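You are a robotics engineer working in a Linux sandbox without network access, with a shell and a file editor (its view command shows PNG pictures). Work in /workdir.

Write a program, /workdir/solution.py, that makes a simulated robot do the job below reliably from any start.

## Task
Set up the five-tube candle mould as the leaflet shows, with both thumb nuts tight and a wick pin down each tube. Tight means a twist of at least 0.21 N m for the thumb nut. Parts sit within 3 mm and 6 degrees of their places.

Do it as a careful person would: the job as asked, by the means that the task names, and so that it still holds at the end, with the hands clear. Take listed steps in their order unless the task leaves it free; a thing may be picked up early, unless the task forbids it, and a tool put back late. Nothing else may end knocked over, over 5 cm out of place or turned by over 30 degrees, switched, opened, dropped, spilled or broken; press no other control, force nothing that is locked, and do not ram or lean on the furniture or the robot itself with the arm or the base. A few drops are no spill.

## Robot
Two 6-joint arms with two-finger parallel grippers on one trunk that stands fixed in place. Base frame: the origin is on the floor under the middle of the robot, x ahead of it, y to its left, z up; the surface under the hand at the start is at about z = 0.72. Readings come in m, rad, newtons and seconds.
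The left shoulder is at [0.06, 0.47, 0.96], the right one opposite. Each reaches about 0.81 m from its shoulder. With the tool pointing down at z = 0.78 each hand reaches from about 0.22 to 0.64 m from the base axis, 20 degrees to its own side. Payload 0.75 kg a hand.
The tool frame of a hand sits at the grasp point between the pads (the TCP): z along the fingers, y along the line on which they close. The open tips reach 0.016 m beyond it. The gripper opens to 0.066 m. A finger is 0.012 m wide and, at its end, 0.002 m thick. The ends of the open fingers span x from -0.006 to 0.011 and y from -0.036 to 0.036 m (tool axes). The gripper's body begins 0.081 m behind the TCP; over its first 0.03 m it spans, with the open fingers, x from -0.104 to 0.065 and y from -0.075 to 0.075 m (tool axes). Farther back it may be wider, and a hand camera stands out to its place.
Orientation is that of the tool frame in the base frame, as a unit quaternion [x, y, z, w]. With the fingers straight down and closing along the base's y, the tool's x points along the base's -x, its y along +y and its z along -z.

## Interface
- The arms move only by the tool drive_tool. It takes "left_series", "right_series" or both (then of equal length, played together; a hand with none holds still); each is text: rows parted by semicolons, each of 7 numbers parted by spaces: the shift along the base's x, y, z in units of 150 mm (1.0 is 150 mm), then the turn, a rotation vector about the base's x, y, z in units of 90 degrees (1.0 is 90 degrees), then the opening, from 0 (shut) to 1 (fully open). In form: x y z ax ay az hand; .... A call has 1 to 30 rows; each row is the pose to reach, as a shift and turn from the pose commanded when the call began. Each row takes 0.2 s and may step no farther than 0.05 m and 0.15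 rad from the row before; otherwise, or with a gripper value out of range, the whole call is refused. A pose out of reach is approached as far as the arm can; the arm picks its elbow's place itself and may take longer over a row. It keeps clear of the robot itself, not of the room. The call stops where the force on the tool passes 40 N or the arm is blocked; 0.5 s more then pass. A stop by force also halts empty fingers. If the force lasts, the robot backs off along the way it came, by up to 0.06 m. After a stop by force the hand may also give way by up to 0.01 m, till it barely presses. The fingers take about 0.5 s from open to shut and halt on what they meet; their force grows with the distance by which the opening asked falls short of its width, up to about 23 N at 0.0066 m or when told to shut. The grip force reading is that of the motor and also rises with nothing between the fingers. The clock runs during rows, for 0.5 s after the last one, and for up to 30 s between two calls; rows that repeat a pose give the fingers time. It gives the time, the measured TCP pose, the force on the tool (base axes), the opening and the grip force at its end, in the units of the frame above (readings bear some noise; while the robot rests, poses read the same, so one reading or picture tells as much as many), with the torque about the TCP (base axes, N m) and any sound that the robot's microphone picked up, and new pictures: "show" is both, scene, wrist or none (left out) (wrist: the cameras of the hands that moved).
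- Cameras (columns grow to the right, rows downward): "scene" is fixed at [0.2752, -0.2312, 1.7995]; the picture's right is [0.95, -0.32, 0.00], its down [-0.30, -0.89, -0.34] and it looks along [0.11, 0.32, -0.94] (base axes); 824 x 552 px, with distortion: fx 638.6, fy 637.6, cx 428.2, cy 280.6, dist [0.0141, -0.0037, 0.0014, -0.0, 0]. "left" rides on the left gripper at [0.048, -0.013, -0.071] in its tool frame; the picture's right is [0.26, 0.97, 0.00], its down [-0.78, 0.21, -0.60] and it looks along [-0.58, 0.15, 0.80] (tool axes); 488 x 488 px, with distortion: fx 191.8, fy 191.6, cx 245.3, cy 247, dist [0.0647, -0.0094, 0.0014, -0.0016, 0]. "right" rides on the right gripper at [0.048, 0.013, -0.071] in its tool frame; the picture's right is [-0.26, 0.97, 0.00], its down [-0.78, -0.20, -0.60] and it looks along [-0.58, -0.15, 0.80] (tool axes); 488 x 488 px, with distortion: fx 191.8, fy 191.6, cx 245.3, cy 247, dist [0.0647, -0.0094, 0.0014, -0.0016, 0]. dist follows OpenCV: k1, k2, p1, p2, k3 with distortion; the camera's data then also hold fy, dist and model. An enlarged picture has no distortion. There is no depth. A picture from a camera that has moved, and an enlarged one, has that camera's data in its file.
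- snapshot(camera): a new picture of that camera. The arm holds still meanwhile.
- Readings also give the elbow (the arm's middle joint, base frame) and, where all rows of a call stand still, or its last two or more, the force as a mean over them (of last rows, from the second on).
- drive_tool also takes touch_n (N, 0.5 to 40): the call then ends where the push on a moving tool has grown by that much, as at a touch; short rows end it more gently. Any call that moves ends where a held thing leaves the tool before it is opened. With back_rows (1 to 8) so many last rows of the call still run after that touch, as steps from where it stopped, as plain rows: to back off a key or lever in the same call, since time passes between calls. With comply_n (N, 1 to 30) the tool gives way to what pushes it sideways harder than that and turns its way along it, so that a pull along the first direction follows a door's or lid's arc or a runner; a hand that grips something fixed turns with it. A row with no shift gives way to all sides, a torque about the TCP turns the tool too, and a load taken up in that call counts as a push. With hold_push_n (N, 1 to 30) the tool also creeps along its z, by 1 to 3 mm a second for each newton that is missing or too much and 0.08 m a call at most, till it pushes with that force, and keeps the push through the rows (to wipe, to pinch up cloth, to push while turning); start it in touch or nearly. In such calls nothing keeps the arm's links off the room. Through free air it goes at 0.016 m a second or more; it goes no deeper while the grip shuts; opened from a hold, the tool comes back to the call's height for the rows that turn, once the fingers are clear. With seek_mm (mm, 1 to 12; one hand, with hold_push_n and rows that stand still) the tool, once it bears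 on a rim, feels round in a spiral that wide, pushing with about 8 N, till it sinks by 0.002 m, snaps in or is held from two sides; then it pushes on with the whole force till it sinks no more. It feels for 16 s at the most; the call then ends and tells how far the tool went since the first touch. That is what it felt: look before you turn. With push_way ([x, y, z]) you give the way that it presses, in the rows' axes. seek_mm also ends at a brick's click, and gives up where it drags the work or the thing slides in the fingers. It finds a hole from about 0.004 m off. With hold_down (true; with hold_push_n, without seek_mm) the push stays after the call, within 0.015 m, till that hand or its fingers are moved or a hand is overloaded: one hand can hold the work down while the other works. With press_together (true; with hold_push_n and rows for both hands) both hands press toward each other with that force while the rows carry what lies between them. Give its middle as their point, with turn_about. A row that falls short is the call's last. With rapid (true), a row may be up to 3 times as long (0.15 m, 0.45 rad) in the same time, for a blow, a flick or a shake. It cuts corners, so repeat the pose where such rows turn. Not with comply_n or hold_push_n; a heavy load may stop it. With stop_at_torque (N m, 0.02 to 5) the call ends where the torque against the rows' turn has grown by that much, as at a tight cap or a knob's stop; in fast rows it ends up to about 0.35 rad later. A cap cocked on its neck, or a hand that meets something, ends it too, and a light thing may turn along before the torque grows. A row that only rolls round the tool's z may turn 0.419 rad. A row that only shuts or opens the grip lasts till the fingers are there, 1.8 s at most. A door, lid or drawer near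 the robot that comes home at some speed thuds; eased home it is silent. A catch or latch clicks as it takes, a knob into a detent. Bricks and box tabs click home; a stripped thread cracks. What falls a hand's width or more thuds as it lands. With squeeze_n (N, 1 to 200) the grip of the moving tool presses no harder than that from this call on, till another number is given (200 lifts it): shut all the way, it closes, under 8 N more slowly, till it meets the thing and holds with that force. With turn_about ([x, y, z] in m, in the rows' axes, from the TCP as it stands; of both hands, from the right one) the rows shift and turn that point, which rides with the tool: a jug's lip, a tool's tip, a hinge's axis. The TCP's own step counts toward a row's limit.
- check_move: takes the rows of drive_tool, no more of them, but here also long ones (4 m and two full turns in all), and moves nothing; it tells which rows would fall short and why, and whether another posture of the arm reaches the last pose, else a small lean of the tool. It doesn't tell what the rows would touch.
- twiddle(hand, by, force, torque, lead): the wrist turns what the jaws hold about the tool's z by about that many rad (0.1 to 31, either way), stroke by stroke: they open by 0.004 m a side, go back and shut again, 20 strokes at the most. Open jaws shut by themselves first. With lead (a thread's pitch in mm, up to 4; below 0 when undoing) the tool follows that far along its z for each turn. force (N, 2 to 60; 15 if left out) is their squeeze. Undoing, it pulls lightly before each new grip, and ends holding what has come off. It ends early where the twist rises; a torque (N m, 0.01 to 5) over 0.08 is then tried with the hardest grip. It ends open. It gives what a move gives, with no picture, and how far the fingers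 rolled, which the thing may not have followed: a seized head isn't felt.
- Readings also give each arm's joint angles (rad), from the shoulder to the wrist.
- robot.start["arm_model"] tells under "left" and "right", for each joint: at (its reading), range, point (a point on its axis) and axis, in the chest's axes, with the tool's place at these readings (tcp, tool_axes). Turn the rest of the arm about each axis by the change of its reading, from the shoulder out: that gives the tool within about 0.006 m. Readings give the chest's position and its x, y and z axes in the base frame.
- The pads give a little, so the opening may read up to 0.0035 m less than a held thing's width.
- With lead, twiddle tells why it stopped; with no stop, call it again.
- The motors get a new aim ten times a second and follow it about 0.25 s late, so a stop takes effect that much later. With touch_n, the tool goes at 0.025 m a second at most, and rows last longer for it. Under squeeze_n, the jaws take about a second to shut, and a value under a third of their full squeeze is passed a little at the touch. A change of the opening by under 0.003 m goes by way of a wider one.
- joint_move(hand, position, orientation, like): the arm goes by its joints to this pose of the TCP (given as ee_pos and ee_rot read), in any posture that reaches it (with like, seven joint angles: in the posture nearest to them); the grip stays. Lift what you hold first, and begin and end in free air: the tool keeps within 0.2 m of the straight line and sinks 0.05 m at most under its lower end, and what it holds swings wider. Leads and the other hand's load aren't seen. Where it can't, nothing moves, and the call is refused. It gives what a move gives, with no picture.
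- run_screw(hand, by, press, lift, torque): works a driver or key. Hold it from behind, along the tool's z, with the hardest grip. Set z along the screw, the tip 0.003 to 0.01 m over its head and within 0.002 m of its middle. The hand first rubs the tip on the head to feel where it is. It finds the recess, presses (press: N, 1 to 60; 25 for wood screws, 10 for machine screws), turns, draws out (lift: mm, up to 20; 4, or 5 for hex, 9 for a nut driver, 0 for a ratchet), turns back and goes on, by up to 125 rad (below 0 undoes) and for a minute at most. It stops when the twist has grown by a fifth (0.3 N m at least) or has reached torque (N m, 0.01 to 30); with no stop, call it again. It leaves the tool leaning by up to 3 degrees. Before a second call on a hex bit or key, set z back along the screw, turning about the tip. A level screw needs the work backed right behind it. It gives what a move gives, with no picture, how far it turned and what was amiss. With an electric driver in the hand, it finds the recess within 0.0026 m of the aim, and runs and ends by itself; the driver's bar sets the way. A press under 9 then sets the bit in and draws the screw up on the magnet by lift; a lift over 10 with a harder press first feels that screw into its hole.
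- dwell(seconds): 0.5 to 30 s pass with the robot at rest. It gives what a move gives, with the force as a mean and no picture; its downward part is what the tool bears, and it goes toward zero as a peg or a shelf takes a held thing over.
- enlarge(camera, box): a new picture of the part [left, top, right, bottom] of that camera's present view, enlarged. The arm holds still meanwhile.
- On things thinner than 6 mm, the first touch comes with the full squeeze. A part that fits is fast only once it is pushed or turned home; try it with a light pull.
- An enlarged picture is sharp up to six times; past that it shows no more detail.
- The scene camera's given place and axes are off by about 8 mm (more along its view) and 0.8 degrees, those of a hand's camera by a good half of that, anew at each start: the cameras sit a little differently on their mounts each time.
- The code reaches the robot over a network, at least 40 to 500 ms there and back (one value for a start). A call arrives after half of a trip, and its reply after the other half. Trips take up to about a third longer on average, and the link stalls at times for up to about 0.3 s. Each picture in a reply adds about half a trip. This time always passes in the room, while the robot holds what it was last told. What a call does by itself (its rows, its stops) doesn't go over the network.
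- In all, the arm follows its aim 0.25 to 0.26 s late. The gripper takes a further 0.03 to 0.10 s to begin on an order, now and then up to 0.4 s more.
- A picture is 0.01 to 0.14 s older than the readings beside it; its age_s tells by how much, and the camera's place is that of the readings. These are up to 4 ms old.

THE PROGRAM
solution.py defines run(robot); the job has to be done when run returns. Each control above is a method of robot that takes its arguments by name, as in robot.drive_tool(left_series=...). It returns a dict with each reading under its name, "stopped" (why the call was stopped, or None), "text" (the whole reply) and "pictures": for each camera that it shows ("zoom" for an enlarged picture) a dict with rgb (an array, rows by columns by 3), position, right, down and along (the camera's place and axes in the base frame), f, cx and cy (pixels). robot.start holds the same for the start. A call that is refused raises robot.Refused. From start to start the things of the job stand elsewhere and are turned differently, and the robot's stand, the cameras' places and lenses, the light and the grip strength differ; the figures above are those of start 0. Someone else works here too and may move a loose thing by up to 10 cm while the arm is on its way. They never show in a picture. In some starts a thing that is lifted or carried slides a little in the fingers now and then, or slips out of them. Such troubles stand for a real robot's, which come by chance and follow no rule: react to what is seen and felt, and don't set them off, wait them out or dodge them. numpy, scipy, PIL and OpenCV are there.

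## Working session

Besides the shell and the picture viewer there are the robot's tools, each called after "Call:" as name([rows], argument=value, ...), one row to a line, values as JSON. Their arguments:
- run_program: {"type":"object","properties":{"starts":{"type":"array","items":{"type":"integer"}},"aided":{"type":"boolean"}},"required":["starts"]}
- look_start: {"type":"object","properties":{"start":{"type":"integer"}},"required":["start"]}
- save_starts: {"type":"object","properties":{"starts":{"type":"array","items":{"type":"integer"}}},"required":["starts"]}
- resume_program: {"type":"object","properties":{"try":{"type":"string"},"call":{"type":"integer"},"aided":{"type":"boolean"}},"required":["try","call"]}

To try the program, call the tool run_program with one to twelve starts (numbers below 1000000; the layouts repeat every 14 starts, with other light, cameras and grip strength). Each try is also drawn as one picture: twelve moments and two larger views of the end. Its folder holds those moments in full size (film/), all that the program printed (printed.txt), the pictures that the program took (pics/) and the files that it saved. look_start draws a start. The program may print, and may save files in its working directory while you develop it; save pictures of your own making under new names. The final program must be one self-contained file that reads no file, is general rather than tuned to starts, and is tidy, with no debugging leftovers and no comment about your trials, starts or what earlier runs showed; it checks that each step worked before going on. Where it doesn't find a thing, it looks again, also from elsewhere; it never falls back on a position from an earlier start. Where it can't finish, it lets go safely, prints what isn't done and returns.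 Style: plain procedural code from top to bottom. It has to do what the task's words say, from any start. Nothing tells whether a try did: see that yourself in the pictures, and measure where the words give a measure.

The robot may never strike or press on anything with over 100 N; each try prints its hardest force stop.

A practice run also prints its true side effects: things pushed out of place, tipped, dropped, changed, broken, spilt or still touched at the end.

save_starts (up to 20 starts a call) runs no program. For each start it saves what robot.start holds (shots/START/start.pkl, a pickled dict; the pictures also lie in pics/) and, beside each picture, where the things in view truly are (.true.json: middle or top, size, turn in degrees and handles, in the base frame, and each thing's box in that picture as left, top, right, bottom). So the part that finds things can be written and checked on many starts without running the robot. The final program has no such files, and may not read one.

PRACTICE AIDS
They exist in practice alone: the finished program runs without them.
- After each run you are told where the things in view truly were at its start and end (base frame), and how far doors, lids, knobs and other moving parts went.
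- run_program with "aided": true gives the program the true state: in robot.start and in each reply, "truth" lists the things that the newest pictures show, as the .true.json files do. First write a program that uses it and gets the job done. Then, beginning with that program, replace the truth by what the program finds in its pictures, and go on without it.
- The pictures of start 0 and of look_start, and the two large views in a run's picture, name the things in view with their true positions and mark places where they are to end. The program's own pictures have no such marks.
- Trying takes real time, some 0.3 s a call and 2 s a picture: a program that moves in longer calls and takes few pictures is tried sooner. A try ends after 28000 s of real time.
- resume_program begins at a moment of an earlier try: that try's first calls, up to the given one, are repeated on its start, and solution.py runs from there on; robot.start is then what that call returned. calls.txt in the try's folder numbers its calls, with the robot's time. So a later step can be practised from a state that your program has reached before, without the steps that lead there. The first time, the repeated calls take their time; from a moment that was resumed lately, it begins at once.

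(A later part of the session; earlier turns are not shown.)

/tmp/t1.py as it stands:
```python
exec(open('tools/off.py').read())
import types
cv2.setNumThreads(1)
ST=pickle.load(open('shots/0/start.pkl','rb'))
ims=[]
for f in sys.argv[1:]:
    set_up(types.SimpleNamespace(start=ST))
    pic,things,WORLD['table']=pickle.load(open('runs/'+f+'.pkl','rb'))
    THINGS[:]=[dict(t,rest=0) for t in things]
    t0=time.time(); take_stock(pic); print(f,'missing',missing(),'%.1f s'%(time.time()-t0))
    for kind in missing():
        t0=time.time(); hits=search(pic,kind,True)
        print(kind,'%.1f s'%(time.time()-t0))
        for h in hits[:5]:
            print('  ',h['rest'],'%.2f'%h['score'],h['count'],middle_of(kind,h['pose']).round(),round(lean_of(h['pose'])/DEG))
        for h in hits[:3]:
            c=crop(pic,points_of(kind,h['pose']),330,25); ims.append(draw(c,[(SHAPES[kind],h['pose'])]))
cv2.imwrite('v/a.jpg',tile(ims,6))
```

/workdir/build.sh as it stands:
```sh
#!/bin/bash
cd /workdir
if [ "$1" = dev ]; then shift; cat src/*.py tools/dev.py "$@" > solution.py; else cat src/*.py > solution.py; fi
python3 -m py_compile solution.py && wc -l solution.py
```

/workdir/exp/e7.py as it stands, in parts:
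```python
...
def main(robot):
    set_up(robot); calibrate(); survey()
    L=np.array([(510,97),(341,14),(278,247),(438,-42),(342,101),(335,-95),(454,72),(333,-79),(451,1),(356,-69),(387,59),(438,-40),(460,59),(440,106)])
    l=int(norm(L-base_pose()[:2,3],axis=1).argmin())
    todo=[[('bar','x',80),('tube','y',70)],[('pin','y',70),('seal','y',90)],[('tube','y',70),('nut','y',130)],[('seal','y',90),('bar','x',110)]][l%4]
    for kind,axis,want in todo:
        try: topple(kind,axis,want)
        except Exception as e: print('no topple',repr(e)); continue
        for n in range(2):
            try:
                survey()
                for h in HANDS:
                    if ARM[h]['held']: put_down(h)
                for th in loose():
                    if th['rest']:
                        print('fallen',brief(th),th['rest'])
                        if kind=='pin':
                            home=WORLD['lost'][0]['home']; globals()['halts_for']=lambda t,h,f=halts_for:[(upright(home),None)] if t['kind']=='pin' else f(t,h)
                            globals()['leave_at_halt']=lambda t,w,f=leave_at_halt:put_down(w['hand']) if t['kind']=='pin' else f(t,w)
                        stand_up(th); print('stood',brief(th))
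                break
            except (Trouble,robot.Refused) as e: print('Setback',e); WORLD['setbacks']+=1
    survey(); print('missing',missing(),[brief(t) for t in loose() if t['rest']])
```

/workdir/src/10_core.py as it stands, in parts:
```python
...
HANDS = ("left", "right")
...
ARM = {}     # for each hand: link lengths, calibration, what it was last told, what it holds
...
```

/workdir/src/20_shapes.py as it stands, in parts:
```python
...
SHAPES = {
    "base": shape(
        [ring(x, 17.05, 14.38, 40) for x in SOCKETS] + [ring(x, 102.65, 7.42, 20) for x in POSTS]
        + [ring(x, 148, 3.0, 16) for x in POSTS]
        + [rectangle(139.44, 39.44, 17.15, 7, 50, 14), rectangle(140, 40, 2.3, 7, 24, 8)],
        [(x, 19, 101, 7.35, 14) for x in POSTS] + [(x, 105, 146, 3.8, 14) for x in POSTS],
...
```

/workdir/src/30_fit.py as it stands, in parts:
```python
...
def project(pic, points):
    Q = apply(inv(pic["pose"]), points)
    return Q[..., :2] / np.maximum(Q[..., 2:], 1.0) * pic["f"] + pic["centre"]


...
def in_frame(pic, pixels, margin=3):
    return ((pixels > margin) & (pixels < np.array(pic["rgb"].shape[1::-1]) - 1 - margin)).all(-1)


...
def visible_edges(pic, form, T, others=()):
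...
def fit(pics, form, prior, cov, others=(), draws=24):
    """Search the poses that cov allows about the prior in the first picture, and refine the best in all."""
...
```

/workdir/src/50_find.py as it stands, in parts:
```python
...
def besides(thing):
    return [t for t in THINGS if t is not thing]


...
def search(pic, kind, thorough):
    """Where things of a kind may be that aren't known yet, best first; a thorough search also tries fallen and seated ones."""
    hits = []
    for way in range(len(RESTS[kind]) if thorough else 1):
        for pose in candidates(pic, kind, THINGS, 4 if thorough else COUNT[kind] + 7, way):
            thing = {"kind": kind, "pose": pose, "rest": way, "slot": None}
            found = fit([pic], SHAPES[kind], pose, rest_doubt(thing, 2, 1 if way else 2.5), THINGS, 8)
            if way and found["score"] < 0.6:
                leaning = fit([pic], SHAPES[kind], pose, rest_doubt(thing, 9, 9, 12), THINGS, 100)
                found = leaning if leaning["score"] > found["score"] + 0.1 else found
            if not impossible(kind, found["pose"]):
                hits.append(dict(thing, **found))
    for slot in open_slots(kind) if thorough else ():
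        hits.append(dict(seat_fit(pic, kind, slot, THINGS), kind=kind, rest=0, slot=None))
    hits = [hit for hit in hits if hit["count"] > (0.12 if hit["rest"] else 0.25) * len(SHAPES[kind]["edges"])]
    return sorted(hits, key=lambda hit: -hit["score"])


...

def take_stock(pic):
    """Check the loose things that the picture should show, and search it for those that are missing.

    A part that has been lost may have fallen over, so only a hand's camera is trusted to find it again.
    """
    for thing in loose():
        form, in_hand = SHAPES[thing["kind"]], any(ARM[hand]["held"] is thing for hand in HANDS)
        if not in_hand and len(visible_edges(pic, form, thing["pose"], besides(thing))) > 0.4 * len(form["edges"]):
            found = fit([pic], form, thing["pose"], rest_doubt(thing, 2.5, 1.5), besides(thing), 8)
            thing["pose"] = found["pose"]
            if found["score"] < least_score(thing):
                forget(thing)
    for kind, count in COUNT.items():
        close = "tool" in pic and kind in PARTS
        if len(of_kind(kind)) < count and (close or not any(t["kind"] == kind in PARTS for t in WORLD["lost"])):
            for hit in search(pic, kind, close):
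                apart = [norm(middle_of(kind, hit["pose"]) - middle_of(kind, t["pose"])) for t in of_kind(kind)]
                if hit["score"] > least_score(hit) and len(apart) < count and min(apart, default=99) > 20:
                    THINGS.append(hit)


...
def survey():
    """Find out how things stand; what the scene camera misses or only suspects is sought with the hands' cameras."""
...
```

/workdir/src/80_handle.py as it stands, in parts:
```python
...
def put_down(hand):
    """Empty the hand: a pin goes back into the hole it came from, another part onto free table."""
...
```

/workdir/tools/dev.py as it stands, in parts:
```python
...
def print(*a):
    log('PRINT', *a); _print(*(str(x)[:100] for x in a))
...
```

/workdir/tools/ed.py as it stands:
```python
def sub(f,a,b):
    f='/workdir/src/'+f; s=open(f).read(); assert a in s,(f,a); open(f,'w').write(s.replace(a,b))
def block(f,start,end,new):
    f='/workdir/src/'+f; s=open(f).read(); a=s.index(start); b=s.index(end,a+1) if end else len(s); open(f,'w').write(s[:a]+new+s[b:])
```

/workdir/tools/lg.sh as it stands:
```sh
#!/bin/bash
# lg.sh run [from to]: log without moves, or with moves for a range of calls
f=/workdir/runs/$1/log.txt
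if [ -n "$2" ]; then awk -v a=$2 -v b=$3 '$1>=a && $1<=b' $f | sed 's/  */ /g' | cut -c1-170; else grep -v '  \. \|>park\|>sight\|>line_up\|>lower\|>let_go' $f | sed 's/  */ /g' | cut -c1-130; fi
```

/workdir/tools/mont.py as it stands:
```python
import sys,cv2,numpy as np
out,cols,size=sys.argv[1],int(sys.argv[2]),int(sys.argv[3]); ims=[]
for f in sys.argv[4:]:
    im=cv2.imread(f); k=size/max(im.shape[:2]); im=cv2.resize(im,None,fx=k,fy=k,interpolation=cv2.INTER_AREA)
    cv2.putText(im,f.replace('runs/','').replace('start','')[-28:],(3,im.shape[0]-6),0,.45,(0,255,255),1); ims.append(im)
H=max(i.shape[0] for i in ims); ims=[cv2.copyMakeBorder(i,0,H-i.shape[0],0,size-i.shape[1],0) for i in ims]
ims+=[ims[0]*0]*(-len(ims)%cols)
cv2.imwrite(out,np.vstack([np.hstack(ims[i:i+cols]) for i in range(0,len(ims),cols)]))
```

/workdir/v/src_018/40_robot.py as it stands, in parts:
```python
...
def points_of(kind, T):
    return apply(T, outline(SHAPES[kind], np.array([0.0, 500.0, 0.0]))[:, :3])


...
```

```bash
cd /workdir && tools/lg.sh 019_start43 214 227 | grep " \. " | cut -c1-125; tools/lg.sh 019_start44 156 156 | grep fit | head -8; n=$(tools/lg.sh 019_start44 156 156 | grep fit | head -8 | awk '$6<0.48 {print $4}' | head -1); python3 tools/mont.py v/a.jpg 2 600 runs/019_start44/$n.jpg runs/019_start43/f1148.jpg
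```

```text
 214 550.0 . dr r [ 269.8 -231.9 921.6] e [1.2 2.9 1.4] [ 0.2 -0.4 1.1] F [5. 6. 1.] Mz 0.09 g 24.3 f 27 
 215 550.9 . dr r [ 269.6 -233.8 920.8] e [1. 1. 0.6] [ 0.3 -0.4 0.2] F [ 5. 6. -1.] Mz 0.13 g 24.3 f 27 
 217 553.7 . dr r [ 269.4 -233.6 757.2] e [ 0.8 1.3 -1. ] [-0.2 0.2 -0.3] F [0. 0. 3.] Mz 0.06 g 24.3 f 27 
 218 555.2 . dr r [ 269.4 -233.6 753.9] e [0.6 0.9 0.7] [ 0.3 -0.2 -0.1] F [0. 1. 4.] Mz 0.06 g 24.3 f 27 
 219 556.8 . dr r [ 268.6 -234.4 750.4] e [-0.1 0.2 0.5] [ 0.1 -0. -0.1] F [-1. -0. 3.] Mz 0.03 g 24.3 f 27 
 220 558.3 . dr r [ 267.8 -235.6 746.1] e [-0.8 -1.2 -0.3] [-0.4 0.2 0.1] F [-3. -4. 8.] Mz 0.04 g 24.3 f 27 
 221 559.8 . dr r [ 268.2 -235.3 745.6] e [-0.3 -0.4 3.5] [-0.2 0.2 -0. ] F [-7. -8. 19.] Mz 0.02 g 24.3 f 27 
 222 560.9 . dr r [ 268.9 -234.7 742.5] e [ 0.7 0.6 -0.6] [ 0.1 0. -0.1] F [-4. -6. 19.] Mz -0.01 g 24.3 f 27 
 223 562.4 . dr r [ 270. -234. 740.2] e [1.2 0.7 1.7] [ 0.4 -0.2 0.1] F [-6. -4. 20.] Mz 0.0 g 24.3 f 27 
 224 563.9 . dr r [ 270.7 -233.8 736.6] e [0.7 0.2 0.4] [ 0.1 -0.1 -0. ] F [-6. -6. 23.] Mz 0.01 g 24.3 f 27 
 225 564.8 . dr r [ 270.8 -233.6 736.8] e [ 0.1 0.2 -1.8] [-0.1 -0.1 0.1] F [-1. -1. 5.] Mz 0.01 g 24.3 f 27 
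 226 566.6 . dr r [ 270.7 -234.1 736.9] e [-0. -0.3 -1.7] [-0.2 -0. 0. ] F [-2. -2. 2.] Mz -0.02 g 32.4 f 0 
 227 568.7 . dr r [ 269. -235.9 767.3] e [-1.7 -2.1 -4.3] [-0.4 0.1 -0.1] F [ 0. 1. -5.] Mz -0.02 g 32.4 f 0 
 156 347.1 fit f134 score 0.68 n 399 d [ 0.8 -0.2 0.4 -0. -0. 0. ]
 156 347.1 fit f135 score 0.62 n 261 d [ 0.9 -0.3 0.9 -0.1 -0. -0.1]
 156 347.1 fit f136 score 0.60 n 121 d [ 1.3 0.9 -0.3 0. -0.1 -0. ]
 156 347.1 fit f137 score 0.65 n 107 d [-0.1 1. 0.3 -0. -0. 1.5]
 156 347.1 fit f138 score 0.56 n 164 d [-0.9 1.1 -0.6 -0. -0. 0. ]
 156 347.1 fit f139 score 0.44 n 54 d [-0.1 1.1 0.2 0. 0. 0. ]
 156 347.1 fit f140 score 0.00 n 0 d [0. 0. 0. 0. 0. 0.]
 156 347.1 fit f141 score 0.00 n 0 d [0. 0. 0. 0. 0. 0.]
```

View /workdir/v/a.jpg

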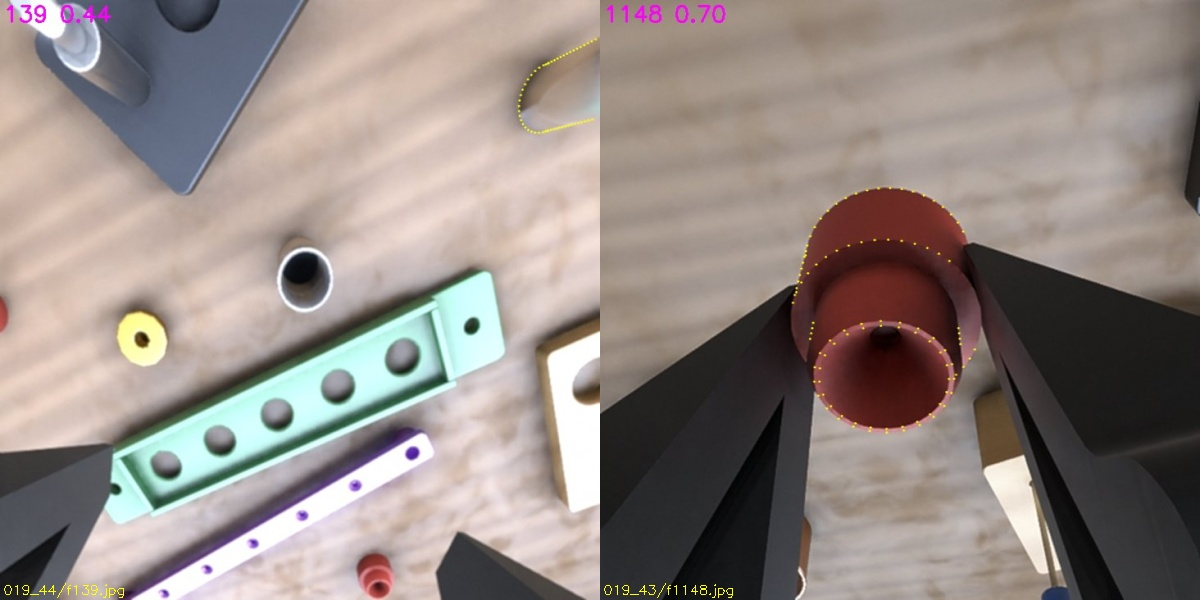

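```bash
cd /workdir && cat > /tmp/e.py <<'EOF'
exec(open('tools/ed.py').read())
F='50_find.py'
sub(F,'''        form, in_hand = SHAPES[thing["kind"]], any(ARM[hand]["held"] is thing for hand in HANDS)
        if not in_hand and len(visible_edges(pic, form, thing["pose"], besides(thing))) > 0.4 * len(form["edges"]):
            found = fit([pic], form, thing["pose"],''','''        if in_plain_view(pic, thing) and all(ARM[hand]["held"] is not thing for hand in HANDS):
            found = fit([pic], SHAPES[thing["kind"]], thing["pose"],''')
sub(F,'''def take_stock(pic):''','''def in_plain_view(pic, thing):
    form, pose = SHAPES[thing["kind"]], thing["pose"]
    return (in_frame(pic, project(pic, points_of(thing["kind"], pose))).all()
            and len(visible_edges(pic, form, pose, besides(thing))) > 0.4 * len(form["edges"]))


def take_stock(pic):''')
sub(F,'if way and found["score"] < 0.6:','if way and kind in ("pin", "bar", "trough") and found["score"] < 0.6:')
s=open('exp/e7.py').read()
s=s.replace("    survey(); print('missing'","    print('missing'").replace("""                            globals()['leave_at_halt']=lambda t,w,f=leave_at_halt:put_down(w['hand'])""","""                            globals()['leave_at_halt']=lambda t,w,f=leave_at_halt:None""").replace("[('pin','y',70),('seal','y',90)]","[('nut','y',140),('pin','y',70)]").replace("[('seal','y',90),('bar','x',110)]","[('bar','x',130),('pin','y',70)]").replace("[:400]:","[:700]:")
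open('exp/e7.py','w').write(s)
EOF
python3 /tmp/e.py; ./build.sh dev exp/e7.py
```

```text
2121 solution.py
```

Call:
run_program(starts=[43,44,46,48,49,51], aided=true)

```text
start 43: the program ran to its end; ended at 530 s after 222 calls; force stops 0; side effects: tm pin0 is still touched; picture: runs/020_start43/film.png
truly, at the start (base frame, m): mould base middle [0.341, 0.014, 0.794], turned -98.0 degrees; tip seal middle [0.43, 0.258, 0.735], turned -178.0 degrees; mould tube middle [0.392, 0.485, 0.76], turned -25.0 degrees; wick pin middle [0.442, -0.114, 0.785], turned -79.0 degrees; tip seal middle [0.464, 0.339, 0.735], turned 92.0 degrees; mould tube middle [0.467, 0.075, 0.76], turned -100.0 degrees; wick pin middle [0.452, -0.163, 0.785], turned -79.0 degrees; tip seal middle [0.666, 0.383, 0.735], turned -15.0 degrees; mould tube middle [0.285, 0.289, 0.76], turned 0.0 degrees; tip seal middle [0.246, 0.15, 0.735], turned 163.0 degrees; mould tube middle [0.498, 0.475, 0.76], turned 56.0 degrees; wick pin middle [0.496, -0.13, 0.785], turned -79.0 degrees; tip seal middle [0.459, 0.198, 0.735], turned -1.0 degrees; mould tube middle [0.366, 0.375, 0.76], turned 149.0 degrees; wick pin middle [0.505, -0.179, 0.785], turned -79.0 degrees; pouring trough middle [0.54, 0.117, 0.731], turned -88.0 degrees
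truly, at the end (base frame, m): mould base middle [0.341, 0.014, 0.794], turned -98.0 degrees; tip seal middle [0.43, 0.258, 0.735], turned -178.0 degrees; mould tube middle [0.392, 0.485, 0.76], turned -25.0 degrees; wick pin middle [0.358, 0.018, 1.098], turned -85.0 degrees; tip seal middle [0.464, 0.339, 0.735], turned 92.0 degrees; mould tube middle [0.467, 0.075, 0.76], turned -100.0 degrees; wick pin middle [0.452, -0.163, 0.785], turned -79.0 degrees; tip seal middle [0.666, 0.383, 0.735], turned -15.0 degrees; mould tube middle [0.285, 0.289, 0.76], turned 0.0 degrees; wick pin middle [0.461, -0.213, 0.785], turned -79.0 degrees; tip seal middle [0.246, 0.15, 0.735], turned 163.0 degrees; mould tube middle [0.498, 0.475, 0.76], turned 56.0 degrees; wick pin middle [0.496, -0.13, 0.785], turned -79.0 degrees; tip seal middle [0.459, 0.198, 0.735], turned -1.0 degrees; mould tube middle [0.366, 0.375, 0.76], turned 149.0 degrees; wick pin middle [0.505, -0.179, 0.785], turned -79.0 degrees
topple nut 80
topple pin 70
fallen pin@[179. 174. 723.] 1
stood pin@[ 361.   37. 1041.]
missing ['nut'] []
real 518 cpu 129 sim 529

start 44: the program ran to its end; ended at 507 s after 210 calls; force stops 0; side effects: none; picture: runs/020_start44/film.png
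truly, at the start (base frame, m): mould base middle [0.278, 0.247, 0.794], turned -65.0 degrees; tip seal middle [0.295, 0.446, 0.735], turned 103.0 degrees; mould tube middle [0.239, 0.441, 0.76], turned 149.0 degrees; wick pin middle [0.548, -0.108, 0.785], turned -103.0 degrees; tip seal middle [0.457, 0.431, 0.735], turned -123.0 degrees; mould tube middle [0.421, 0.177, 0.76], turned 15.0 degrees; wick pin middle [0.537, -0.157, 0.785], turned -103.0 degrees; tip seal middle [0.367, 0.006, 0.735], turned -11.0 degrees; mould tube middle [0.721, 0.376, 0.76], turned 177.0 degrees; wick pin middle [0.526, -0.206, 0.785], turned -103.0 degrees; tip seal middle [0.626, 0.15, 0.735], turned -8.0 degrees; mould tube middle [0.425, 0.367, 0.76], turned 27.0 degrees; wick pin middle [0.591, -0.144, 0.785], turned -103.0 degrees; tip seal middle [0.488, 0.525, 0.735], turned -126.0 degrees; mould tube middle [0.41, 0.308, 0.76], turned 13.0 degrees; wick pin middle [0.58, -0.192, 0.785], turned -103.0 degrees
truly, at the end (base frame, m): mould base middle [0.278, 0.247, 0.794], turned -65.0 degrees; tip seal middle [0.295, 0.446, 0.735], turned 103.0 degrees; mould tube middle [0.239, 0.441, 0.76], turned 149.0 degrees; wick pin middle [0.548, -0.108, 0.785], turned -103.0 degrees; tip seal middle [0.457, 0.431, 0.735], turned -123.0 degrees; mould tube middle [0.421, 0.177, 0.76], turned 15.0 degrees; wick pin middle [0.537, -0.157, 0.785], turned -103.0 degrees; tip seal middle [0.367, 0.006, 0.735], turned -11.0 degrees; mould tube middle [0.721, 0.376, 0.76], turned 177.0 degrees; wick pin middle [0.526, -0.206, 0.785], turned -103.0 degrees; tip seal middle [0.626, 0.15, 0.735], turned -8.0 degrees; mould tube middle [0.49, 0.391, 0.76], turned -52.0 degrees; wick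 pin middle [0.591, -0.144, 0.785], turned -103.0 degrees; tip seal middle [0.488, 0.525, 0.735], turned -126.0 degrees; mould tube middle [0.41, 0.308, 0.76], turned 13.0 degrees; wick pin middle [0.58, -0.192, 0.785], turned -103.0 degrees
topple tube 70
fallen tube@[318. -49. 732.] 1
stood tube@[491. 389. 721.]
topple nut 80
missing ['nut'] []
real 460 cpu 79 sim 504

start 46: the program ran to its end; ended at 499 s after 212 calls; force stops 0; side effects: none; picture: runs/020_start46/film.png
truly, at the start (base frame, m): mould base middle [0.342, 0.101, 0.794], turned 120.0 degrees; tip seal middle [0.679, 0.368, 0.735], turned 83.0 degrees; mould tube middle [0.375, 0.284, 0.76], turned -39.0 degrees; wick pin middle [0.468, -0.195, 0.785], turned -75.0 degrees; tip seal middle [0.429, 0.451, 0.735], turned 73.0 degrees; mould tube middle [0.482, 0.241, 0.76], turned -53.0 degrees; wick pin middle [0.481, -0.243, 0.785], turned -75.0 degrees; tip seal middle [0.362, 0.356, 0.735], turned -170.0 degrees; mould tube middle [0.534, 0.426, 0.76], turned -101.0 degrees; wick pin middle [0.495, -0.291, 0.785], turned -75.0 degrees; tip seal middle [0.285, 0.385, 0.735], turned 118.0 degrees; mould tube middle [0.447, 0.321, 0.76], turned 92.0 degrees; wick pin middle [0.523, -0.206, 0.785], turned -75.0 degrees; tip seal middle [0.414, 0.393, 0.735], turned 56.0 degrees; mould tube middle [0.473, 0.39, 0.76], turned -159.0 degrees; wick pin middle [0.536, -0.254, 0.785], turned -75.0 degrees
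truly, at the end (base frame, m): mould base middle [0.343, 0.101, 0.794], turned 120.0 degrees; tip seal middle [0.679, 0.368, 0.735], turned 83.0 degrees; mould tube middle [0.375, 0.284, 0.76], turned -39.0 degrees; wick pin middle [0.468, -0.195, 0.785], turned -75.0 degrees; tip seal middle [0.429, 0.451, 0.735], turned 73.0 degrees; mould tube middle [0.482, 0.241, 0.76], turned -53.0 degrees; wick pin middle [0.481, -0.243, 0.785], turned -75.0 degrees; tip seal middle [0.362, 0.356, 0.735], turned -170.0 degrees; mould tube middle [0.534, 0.426, 0.76], turned -101.0 degrees; wick pin middle [0.495, -0.291, 0.785], turned -75.0 degrees; tip seal middle [0.285, 0.385, 0.735], turned 118.0 degrees; mould tube middle [0.447, 0.321, 0.76], turned 92.0 degrees; wick pin middle [0.523, -0.206, 0.785], turned -75.0 degrees; tip seal middle [0.414, 0.393, 0.735], turned 56.0 degrees; mould tube middle [0.323, -0.326, 0.76], turned 117.0 degrees; wick pin middle [0.536, -0.254, 0.785], turned -75.0 degrees
topple bar 60
fallen bar@[259. -93. 730.] 1
stood bar@[296.  24. 720.]
topple tube 70
fallen tube@[606. -14. 732.] 1
stood tube@[ 323. -324.  721.]
missing [] []
real 480 cpu 76 sim 498

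start 48: the program ran to its end; ended at 488 s after 201 calls; force stops 1, the hardest at 40 N; side effects: none; picture: runs/020_start48/film.png
truly, at the start (base frame, m): mould base middle [0.454, 0.072, 0.794], turned -93.0 degrees; tip seal middle [0.328, 0.092, 0.735], turned -3.0 degrees; mould tube middle [0.432, 0.475, 0.76], turned 9.0 degrees; wick pin middle [0.577, -0.145, 0.785], turned -110.0 degrees; tip seal middle [0.462, 0.322, 0.735], turned 121.0 degrees; mould tube middle [0.46, 0.387, 0.76], turned -73.0 degrees; wick pin middle [0.56, -0.192, 0.785], turned -110.0 degrees; tip seal middle [0.297, 0.186, 0.735], turned 107.0 degrees; mould tube middle [0.369, -0.029, 0.76], turned -162.0 degrees; wick pin middle [0.543, -0.239, 0.785], turned -110.0 degrees; tip seal middle [0.343, 0.34, 0.735], turned 21.0 degrees; mould tube middle [0.655, 0.282, 0.76], turned 90.0 degrees; wick pin middle [0.616, -0.186, 0.785], turned -110.0 degrees; tip seal middle [0.396, 0.268, 0.735], turned 55.0 degrees; mould tube middle [0.322, 0.237, 0.76], turned -127.0 degrees; wick pin middle [0.599, -0.233, 0.785], turned -110.0 degrees
truly, at the end (base frame, m): mould base middle [0.454, 0.072, 0.794], turned -93.0 degrees; tip seal middle [0.328, 0.092, 0.735], turned -3.0 degrees; mould tube middle [0.432, 0.475, 0.76], turned 9.0 degrees; wick pin middle [0.577, -0.145, 0.785], turned -110.0 degrees; tip seal middle [0.462, 0.322, 0.735], turned 121.0 degrees; mould tube middle [0.46, 0.387, 0.76], turned -73.0 degrees; wick pin middle [0.56, -0.192, 0.785], turned -110.0 degrees; tip seal middle [0.297, 0.186, 0.735], turned 107.0 degrees; mould tube middle [0.404, -0.082, 0.732], turned 61.0 degrees; wick pin middle [0.543, -0.239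, 0.785], turned -110.0 degrees; tip seal middle [0.343, 0.34, 0.735], turned 21.0 degrees; mould tube middle [0.655, 0.282, 0.76], turned 90.0 degrees; wick pin middle [0.616, -0.186, 0.785], turned -110.0 degrees; tip seal middle [0.396, 0.268, 0.735], turned 55.0 degrees; mould tube middle [0.322, 0.237, 0.76], turned -127.0 degrees; wick pin middle [0.599, -0.233, 0.785], turned -110.0 degrees
topple tube 70
no topple Trouble('the tube has left the fingers')
topple nut 80
fallen tube@[595. 282. 732.] 1
Setback the left hand does not get to its place
fallen tube@[597. 281. 730.] 1
Setback the tube is not where it was
missing ['tube'] []
real 472 cpu 110 sim 487

start 49: the program ran to its end; ended at 296 s after 138 calls; force stops 0; side effects: none; picture: runs/020_start49/film.png
truly, at the start (base frame, m): mould base middle [0.333, -0.079, 0.794], turned -60.0 degrees; tip seal middle [0.307, 0.254, 0.735], turned 48.0 degrees; mould tube middle [0.606, 0.334, 0.76], turned -163.0 degrees; wick pin middle [0.499, -0.219, 0.785], turned -97.0 degrees; tip seal middle [0.265, 0.336, 0.735], turned -6.0 degrees; mould tube middle [0.423, 0.113, 0.76], turned -15.0 degrees; wick pin middle [0.493, -0.268, 0.785], turned -97.0 degrees; tip seal middle [0.341, 0.109, 0.735], turned 95.0 degrees; mould tube middle [0.554, 0.386, 0.76], turned 88.0 degrees; wick pin middle [0.486, -0.318, 0.785], turned -97.0 degrees; tip seal middle [0.467, 0.294, 0.735], turned -28.0 degrees; mould tube middle [0.455, 0.188, 0.76], turned -174.0 degrees; wick pin middle [0.545, -0.25, 0.785], turned -97.0 degrees; tip seal middle [0.238, 0.142, 0.735], turned 179.0 degrees; mould tube middle [0.391, 0.23, 0.76], turned -125.0 degrees; wick pin middle [0.539, -0.299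, 0.785], turned -97.0 degrees
truly, at the end (base frame, m): mould base middle [0.333, -0.079, 0.794], turned -60.0 degrees; tip seal middle [0.307, 0.254, 0.735], turned 48.0 degrees; mould tube middle [0.606, 0.334, 0.76], turned -163.0 degrees; wick pin middle [0.499, -0.219, 0.785], turned -97.0 degrees; tip seal middle [0.265, 0.336, 0.735], turned -6.0 degrees; mould tube middle [0.423, 0.113, 0.76], turned -15.0 degrees; wick pin middle [0.493, -0.268, 0.785], turned -97.0 degrees; tip seal middle [0.341, 0.109, 0.735], turned 95.0 degrees; mould tube middle [0.554, 0.386, 0.76], turned 88.0 degrees; wick pin middle [0.486, -0.318, 0.785], turned -97.0 degrees; tip seal middle [0.467, 0.294, 0.735], turned -28.0 degrees; mould tube middle [0.455, 0.188, 0.76], turned -174.0 degrees; wick pin middle [0.545, -0.25, 0.785], turned -97.0 degrees; tip seal middle [0.238, 0.142, 0.735], turned 179.0 degrees; mould tube middle [0.391, 0.23, 0.76], turned -125.0 degrees; wick pin middle [0.539, -0.299, 0.785], turned -97.0 degrees
topple bar 70
fallen bar@[ 267. -296.  729.] 1
stood bar@[366. 374. 719.]
no topple TypeError('cannot unpack non-iterable NoneType object')
missing [] []
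real 325 cpu 70 sim 293

start 51: the program ran to its end; ended at 676 s after 243 calls; force stops 0; side effects: none; picture: runs/020_start51/film.png
truly, at the start (base frame, m): mould base middle [0.356, -0.069, 0.794], turned -89.0 degrees; tip seal middle [0.665, 0.209, 0.735], turned 40.0 degrees; mould tube middle [0.407, 0.305, 0.76], turned -23.0 degrees; wick pin middle [0.415, -0.309, 0.785], turned -96.0 degrees; tip seal middle [0.465, 0.282, 0.735], turned 176.0 degrees; mould tube middle [0.464, 0.079, 0.76], turned 88.0 degrees; wick pin middle [0.41, -0.359, 0.785], turned -96.0 degrees; tip seal middle [0.338, 0.143, 0.735], turned 177.0 degrees; mould tube middle [0.455, -0.038, 0.76], turned 133.0 degrees; wick pin middle [0.404, -0.409, 0.785], turned -96.0 degrees; tip seal middle [0.399, 0.164, 0.735], turned 95.0 degrees; mould tube middle [0.565, 0.302, 0.76], turned -135.0 degrees; wick pin middle [0.462, -0.339, 0.785], turned -96.0 degrees; tip seal middle [0.47, 0.164, 0.735], turned -133.0 degrees; mould tube middle [0.529, 0.251, 0.76], turned 62.0 degrees; wick pin middle [0.457, -0.389, 0.785], turned -96.0 degrees
truly, at the end (base frame, m): mould base middle [0.356, -0.069, 0.794], turned -89.0 degrees; tip seal middle [0.665, 0.209, 0.735], turned 40.0 degrees; mould tube middle [0.407, 0.305, 0.76], turned -23.0 degrees; wick pin middle [0.415, -0.309, 0.785], turned -96.0 degrees; tip seal middle [0.465, 0.282, 0.735], turned 176.0 degrees; mould tube middle [0.464, 0.079, 0.76], turned 88.0 degrees; wick pin middle [0.465, 0.021, 0.724], turned -43.0 degrees; tip seal middle [0.338, 0.143, 0.735], turned 177.0 degrees; mould tube middle [0.455, -0.038, 0.76], turned 133.0 degrees; wick pin middle [0.404,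 -0.409, 0.785], turned -96.0 degrees; tip seal middle [0.399, 0.164, 0.735], turned 95.0 degrees; mould tube middle [0.565, 0.302, 0.76], turned -135.0 degrees; wick pin middle [0.462, -0.339, 0.785], turned -96.0 degrees; tip seal middle [0.47, 0.164, 0.735], turned -133.0 degrees; mould tube middle [0.529, 0.251, 0.76], turned 62.0 degrees; wick pin middle [0.457, -0.389, 0.785], turned -96.0 degrees
topple nut 80
topple pin 70
fallen pin@[185.  14. 721.] 1
stood pin@[474.  22. 989.]
fallen tube@[ 154. -460.  732.] 1
Setback the tube is not where it was
Setback the pin can't be made out in the fingers
missing ['tube', 'nut'] []
real 656 cpu 175 sim 674
```

```bash
cd /workdir; for s in 48 51; do echo == $s; tools/lg.sh 020_start$s | grep "STOCK\|PRINT\|look_closer" | grep -v "gone new missing \['nut'\]" | awk '/look_closer/{l=$0;next} {if(l&&/STOCK/)print l; l=""; print}' | head -22;  done; grep -i "force\|thud" runs/020_start48/log.txt runs/020_start51/log.txt| cut -c1-220; f() { ls runs/020_start$1 | grep 'o0.*pkl' | sed -n $2p | cut -c1-5; }; python3 /tmp/t1.py 020_start43/$(f 43 2) 020_start44/$(f 44 3) 020_start51/$(f 51 2) 020_start48/$(f 48 2)
```

```text
== 48
 61 123.1 STOCK gone new missing []
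 61 123.1 PRINT topple tube 70
 75 165.4 PRINT no topple Trouble('the tube has left the fingers')
 75 165.4 PRINT topple nut 80
 104 211.6 STOCK gone new missing ['tube', 'nut']
 104 211.6 >look_closer [383.25 -65.32 734.73] 58.52
 106 232.8 STOCK gone new missing ['tube', 'nut']
 106 232.8 >look_closer [367.26 -26.09 786.48] 84.80
 108 236.1 STOCK gone new missing ['tube', 'nut']
 108 236.1 >look_closer [259.74 115.41 745.26] 58.52
 111 244.5 STOCK gone new missing ['tube', 'nut']
 111 244.5 >look_closer [452.32 74.28 796.21] 185.00
 113 248.9 STOCK gone new tube@[595. 282. 732.]/90 missing ['nut']
 143 348.1 PRINT fallen tube@[595. 282. 732.] 1
 157 374.9 PRINT Setback the left hand does not get to its place
 190 452.1 >look_closer [640. 130. 721.08] 170
 193 465.5 STOCK gone new nut@[749. 123. 721.]/0 missing []
 193 465.5 PRINT fallen tube@[597. 281. 730.] 1
 200 486.7 PRINT Setback the tube is not where it was
 200 486.7 PRINT missing ['tube'] []
== 51
 60 129.0 STOCK gone new missing []
 60 129.0 PRINT topple nut 80
 97 238.8 >look_closer [ 470. -130. 719.61] 170
 99 244.7 STOCK gone tube@[452. -40. 718.] new missing ['tube', 'nut']
 99 244.7 >look_closer [ 640. -380. 719.61] 170
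 101 253.5 STOCK gone new missing ['tube', 'nut']
 101 253.5 >look_closer [ 640. -130. 719.61] 170
 103 260.6 STOCK gone new missing ['tube', 'nut']
 103 260.6 >look_closer [300. 130. 719.61] 170
 106 274.1 STOCK gone new missing ['tube', 'nut']
 106 274.1 >look_closer [470. 130. 719.61] 170
 108 280.9 STOCK gone new missing ['tube', 'nut']
 108 280.9 >look_closer [640. 130. 719.61] 170
 110 288.0 STOCK gone new missing ['tube', 'nut']
 110 288.0 >look_closer [300. 380. 719.61] 170
 112 297.0 STOCK gone new missing ['tube', 'nut']
 112 297.0 >look_closer [470. 380. 719.61] 170
 114 304.4 STOCK gone new missing ['tube', 'nut']
 114 304.4 >look_closer [640. 380. 719.61] 170
 116 311.9 STOCK gone new missing ['tube', 'nut']
 116 311.9 PRINT topple pin 70
 148 373.5 STOCK gone new missing ['tube', 'nut', 'pin']
runs/020_start48/log.txt:  75  165.4   . dr l [324.1 -70.3 965.6] e [14.1 53.3 27.6] [ 30.8 -41.8 -52.4] F [-6. 12. -2.] Mz 0.1 g 0.0 f 19 stopped in row 9 (left hand): the held thing left the tool; the commanded pose is
runs/020_start48/log.txt: 156  372.8         . dr l [585.  278.9 756.9] e [ 5.8 -2.3 14. ] [-0.2 -1.2 -0.2] F [-0.  1.  8.] Mz 0.06 g 38.4 f 1 stopped in row 6 (left hand): the force on the tool passed its limit at 40 N 
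runs/020_start51/log.txt: 228  654.4       . dr r [  28.8 -347.6 1026.6] e [-9.5 33.3  9.5] [4.8 2.2 4.2] F [-0.  5.  3.] Mz 0.09 g 65.9 f 0  heard: thud
020_start43/o0081 missing ['nut'] 1.4 s
nut 4.5 s
   1 0.42 40 [ 270. -231.  734.] 90
   2 0.25 61 [584. -58. 729.] 180
   0 0.14 107 [358. 131. 861.] 0
   0 0.12 103 [ 323. -107.  862.] 0
020_start44/o0168 missing ['nut'] 1.4 s
nut 4.5 s
   0 0.38 108 [ 879. -151.  727.] 0
   0 0.31 111 [276.  -9. 727.] 0
   2 0.31 76 [264. -11. 727.] 180
   0 0.30 111 [263. -11. 727.] 0
   0 0.25 109 [329. 134. 861.] 0
020_start51/o0087 missing ['nut'] 2.0 s
nut 4.9 s
   0 0.34 108 [ 746. -231.  726.] 0
   0 0.31 107 [836.   2. 726.] 0
   0 0.29 107 [ 743. -122.  726.] 0
   0 0.26 110 [ 288. -312.  727.] 0
   2 0.22 75 [ 287. -313.  727.] 180
020_start48/o0104 missing ['tube', 'nut'] 2.4 s
tube 6.1 s
   0 0.21 150 [449.  34. 789.] 3
   0 0.20 151 [452. 114. 789.] 3
   0 0.20 151 [450.  74. 789.] 3
   0 0.20 151 [447.  -5. 789.] 3
   0 0.20 150 [453. 153. 788.] 3
nut 5.2 s
   1 0.50 44 [383. -65. 735.] 90
   1 0.34 43 [429. -91. 735.] 91
   2 0.22 70 [264. 110. 728.] 180
   0 0.21 108 [448. -44. 863.] 0
   0 0.19 107 [457. 194. 863.] 0
```

View /workdir/v/a.jpg

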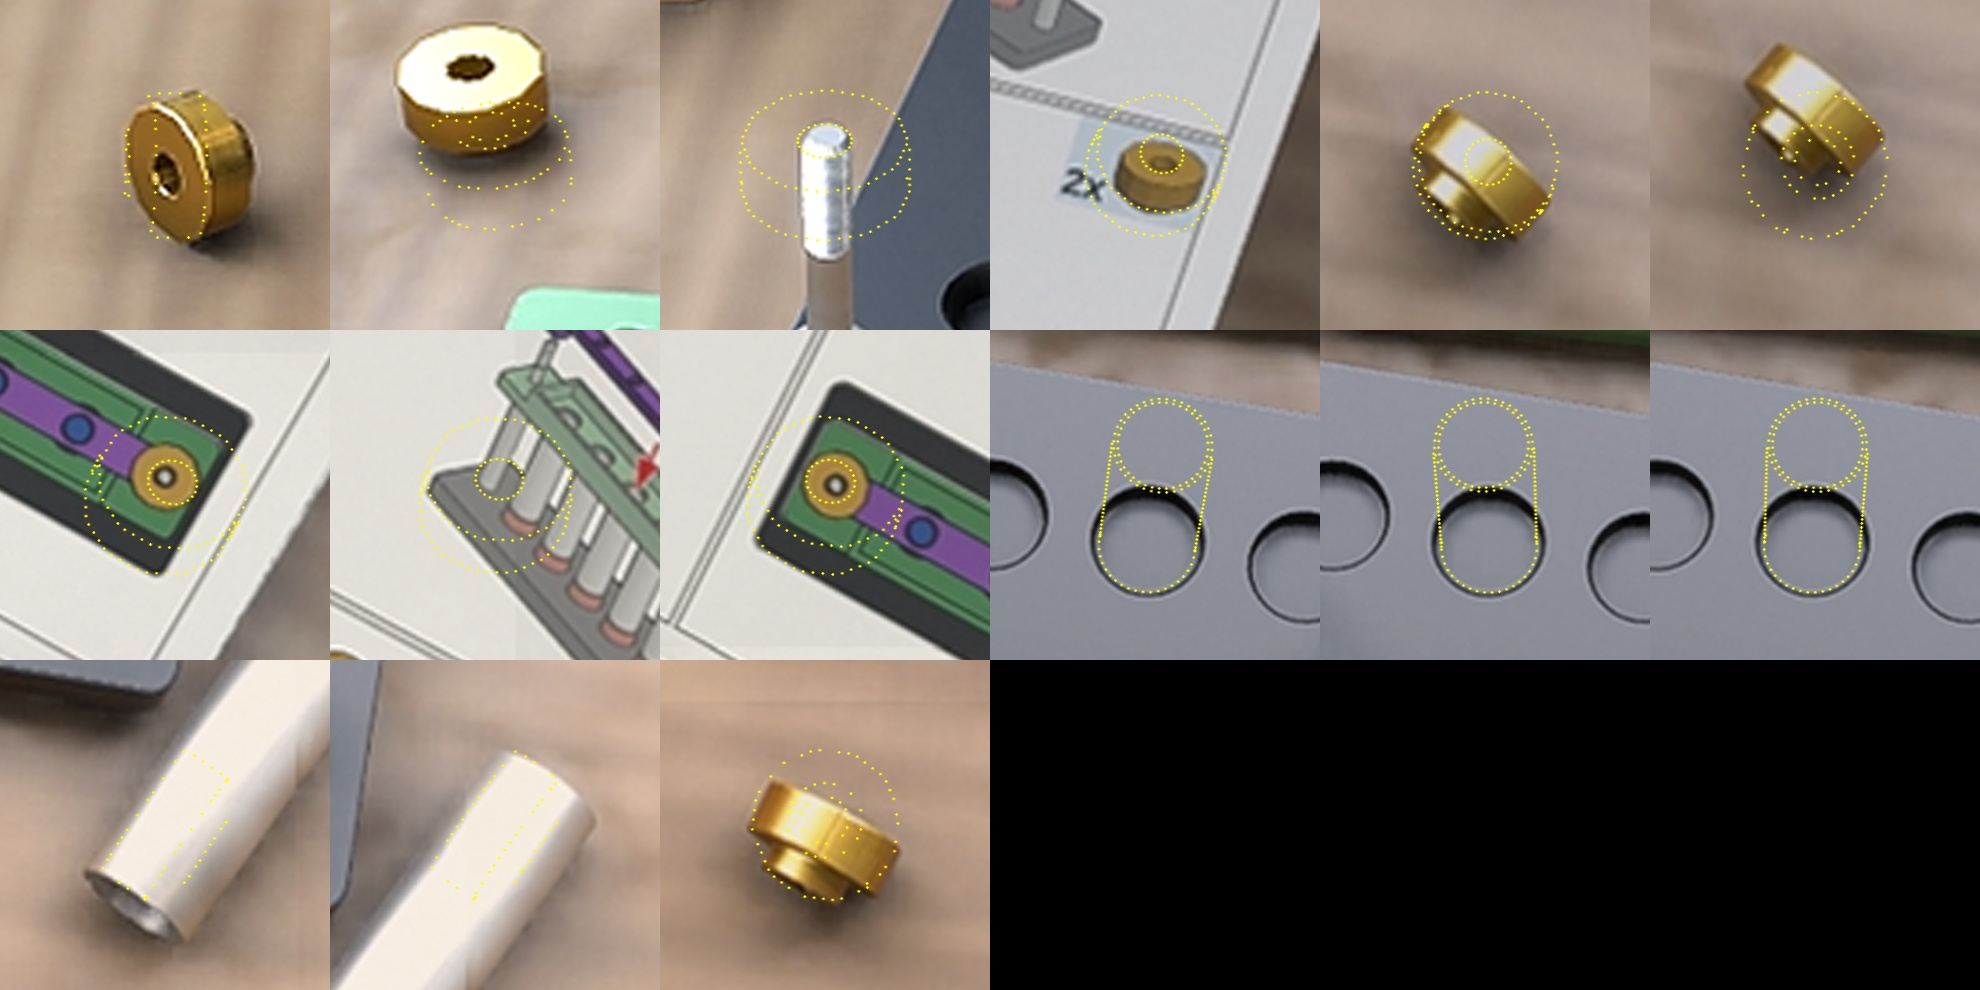

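```bash
cd /workdir && tools/lg.sh 020_start51 148 175 | grep "STOCK\|PRINT\|look_closer" | head -8; tools/lg.sh 020_start51 99 99 | grep fit | head -7; tools/lg.sh 020_start48 143 156 | grep fit | tail -4;  tools/lg.sh 020_start51 | grep -A3 "locate tube"; f() { ls runs/020_start$1 | grep 'o0.*pkl' | sed -n $2p | cut -c1-5; }; python3 /tmp/t1.py 020_start51/$(f 51 3) | head -6; a=$(tools/lg.sh 020_start51 99 99 | grep fit | head -9 | awk '$6<0.48 {print $4}' | head -1); b=$(tools/lg.sh 020_start48 144 156 | grep fit | head -1 | awk '{print $4}'); c=$(tools/lg.sh 020_start51 | grep -A1 "locate tube" | tail -1| awk '{print $4}'); python3 tools/mont.py v/a.jpg 3 560 runs/020_start51/$a.jpg runs/020_start48/$b.jpg runs/020_start51/$c.jpg
```

```text
 148 373.5 STOCK gone new missing ['tube', 'nut', 'pin']
 148 373.5 >look_closer [452.07 -40.44 759.64] 84.80
 150 405.5 STOCK gone new tube@[453. -40. 719.]/0 missing ['nut', 'pin']
 150 405.5 >look_closer [243.77 -10.51 726.66] 106.00
 152 411.1 STOCK gone new pin@[185. 12. 722.]/88 missing ['nut']
 152 411.1 >look_closer [452.28 -40.06 758.67] 84.80
 154 417.8 STOCK gone new missing ['nut']
 154 417.8 >look_closer [248.34 -11.71 748.23] 106.00
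 99 244.7 fit f065 score 0.69 n 434 d [ 0.3 -0.3 -0.4 0.1 -0.1 0. ]
 99 244.7 fit f066 score 0.43 n 61 d [ 0.5 0.2 -0. 0.1 0. 0. ]
 99 244.7 fit f067 score 0.06 n 18 d [ 0.2 -0.8 0.2 -0. -0. 0. ]
 99 244.7 fit f068 score 0.14 n 84 d [-0. -1. 0.5 0. 0. 0. ]
 99 244.7 fit f069 score 0.15 n 56 d [ 0.5 0.4 0.6 -0. 0. -0. ]
 99 244.7 fit f070 score 0.12 n 84 d [-0.2 0.6 0.2 0. 0. -0. ]
 99 244.7 fit f071 score 0.17 n 53 d [-0.2 0.7 0.4 -0.4 -0.1 -1.2]
 145 352.3 fit f180 score 0.50 n 24 d [ 0.8 1.7 -1.2 -0.8 -0.4 -0. ]
 147 355.1 fit f181 score 0.39 n 37 d [-0.7 0.1 0.6 -0.4 -0. -0. ]
 150 363.1 fit f182 score 0.58 n 17 d [ 0.8 -1.3 -0.7 -1. -0.3 -0. ]
 152 365.3 fit f183 score 0.69 n 13 d [ 0.6 -0.3 -0.2 -0.5 -0.3 -0. ]
 227 646.6 >locate tube@[ 154. -460. 732.]
 230 655.9 fit f509 score 0.01 n 80 d [ 0.9 -0.9 -0.1 -0.1 -0.7 0. ]
 230 655.9 PRINT Setback the tube is not where it was
 230 655.9 >survey
020_start51/o0148 missing ['nut', 'pin'] 3.3 s
nut 5.3 s
   0 0.34 108 [ 745. -231.  726.] 0
   0 0.31 107 [836.   2. 727.] 0
   2 0.29 76 [ 288. -312.  727.] 180
   0 0.28 107 [ 744. -121.  726.] 0
```

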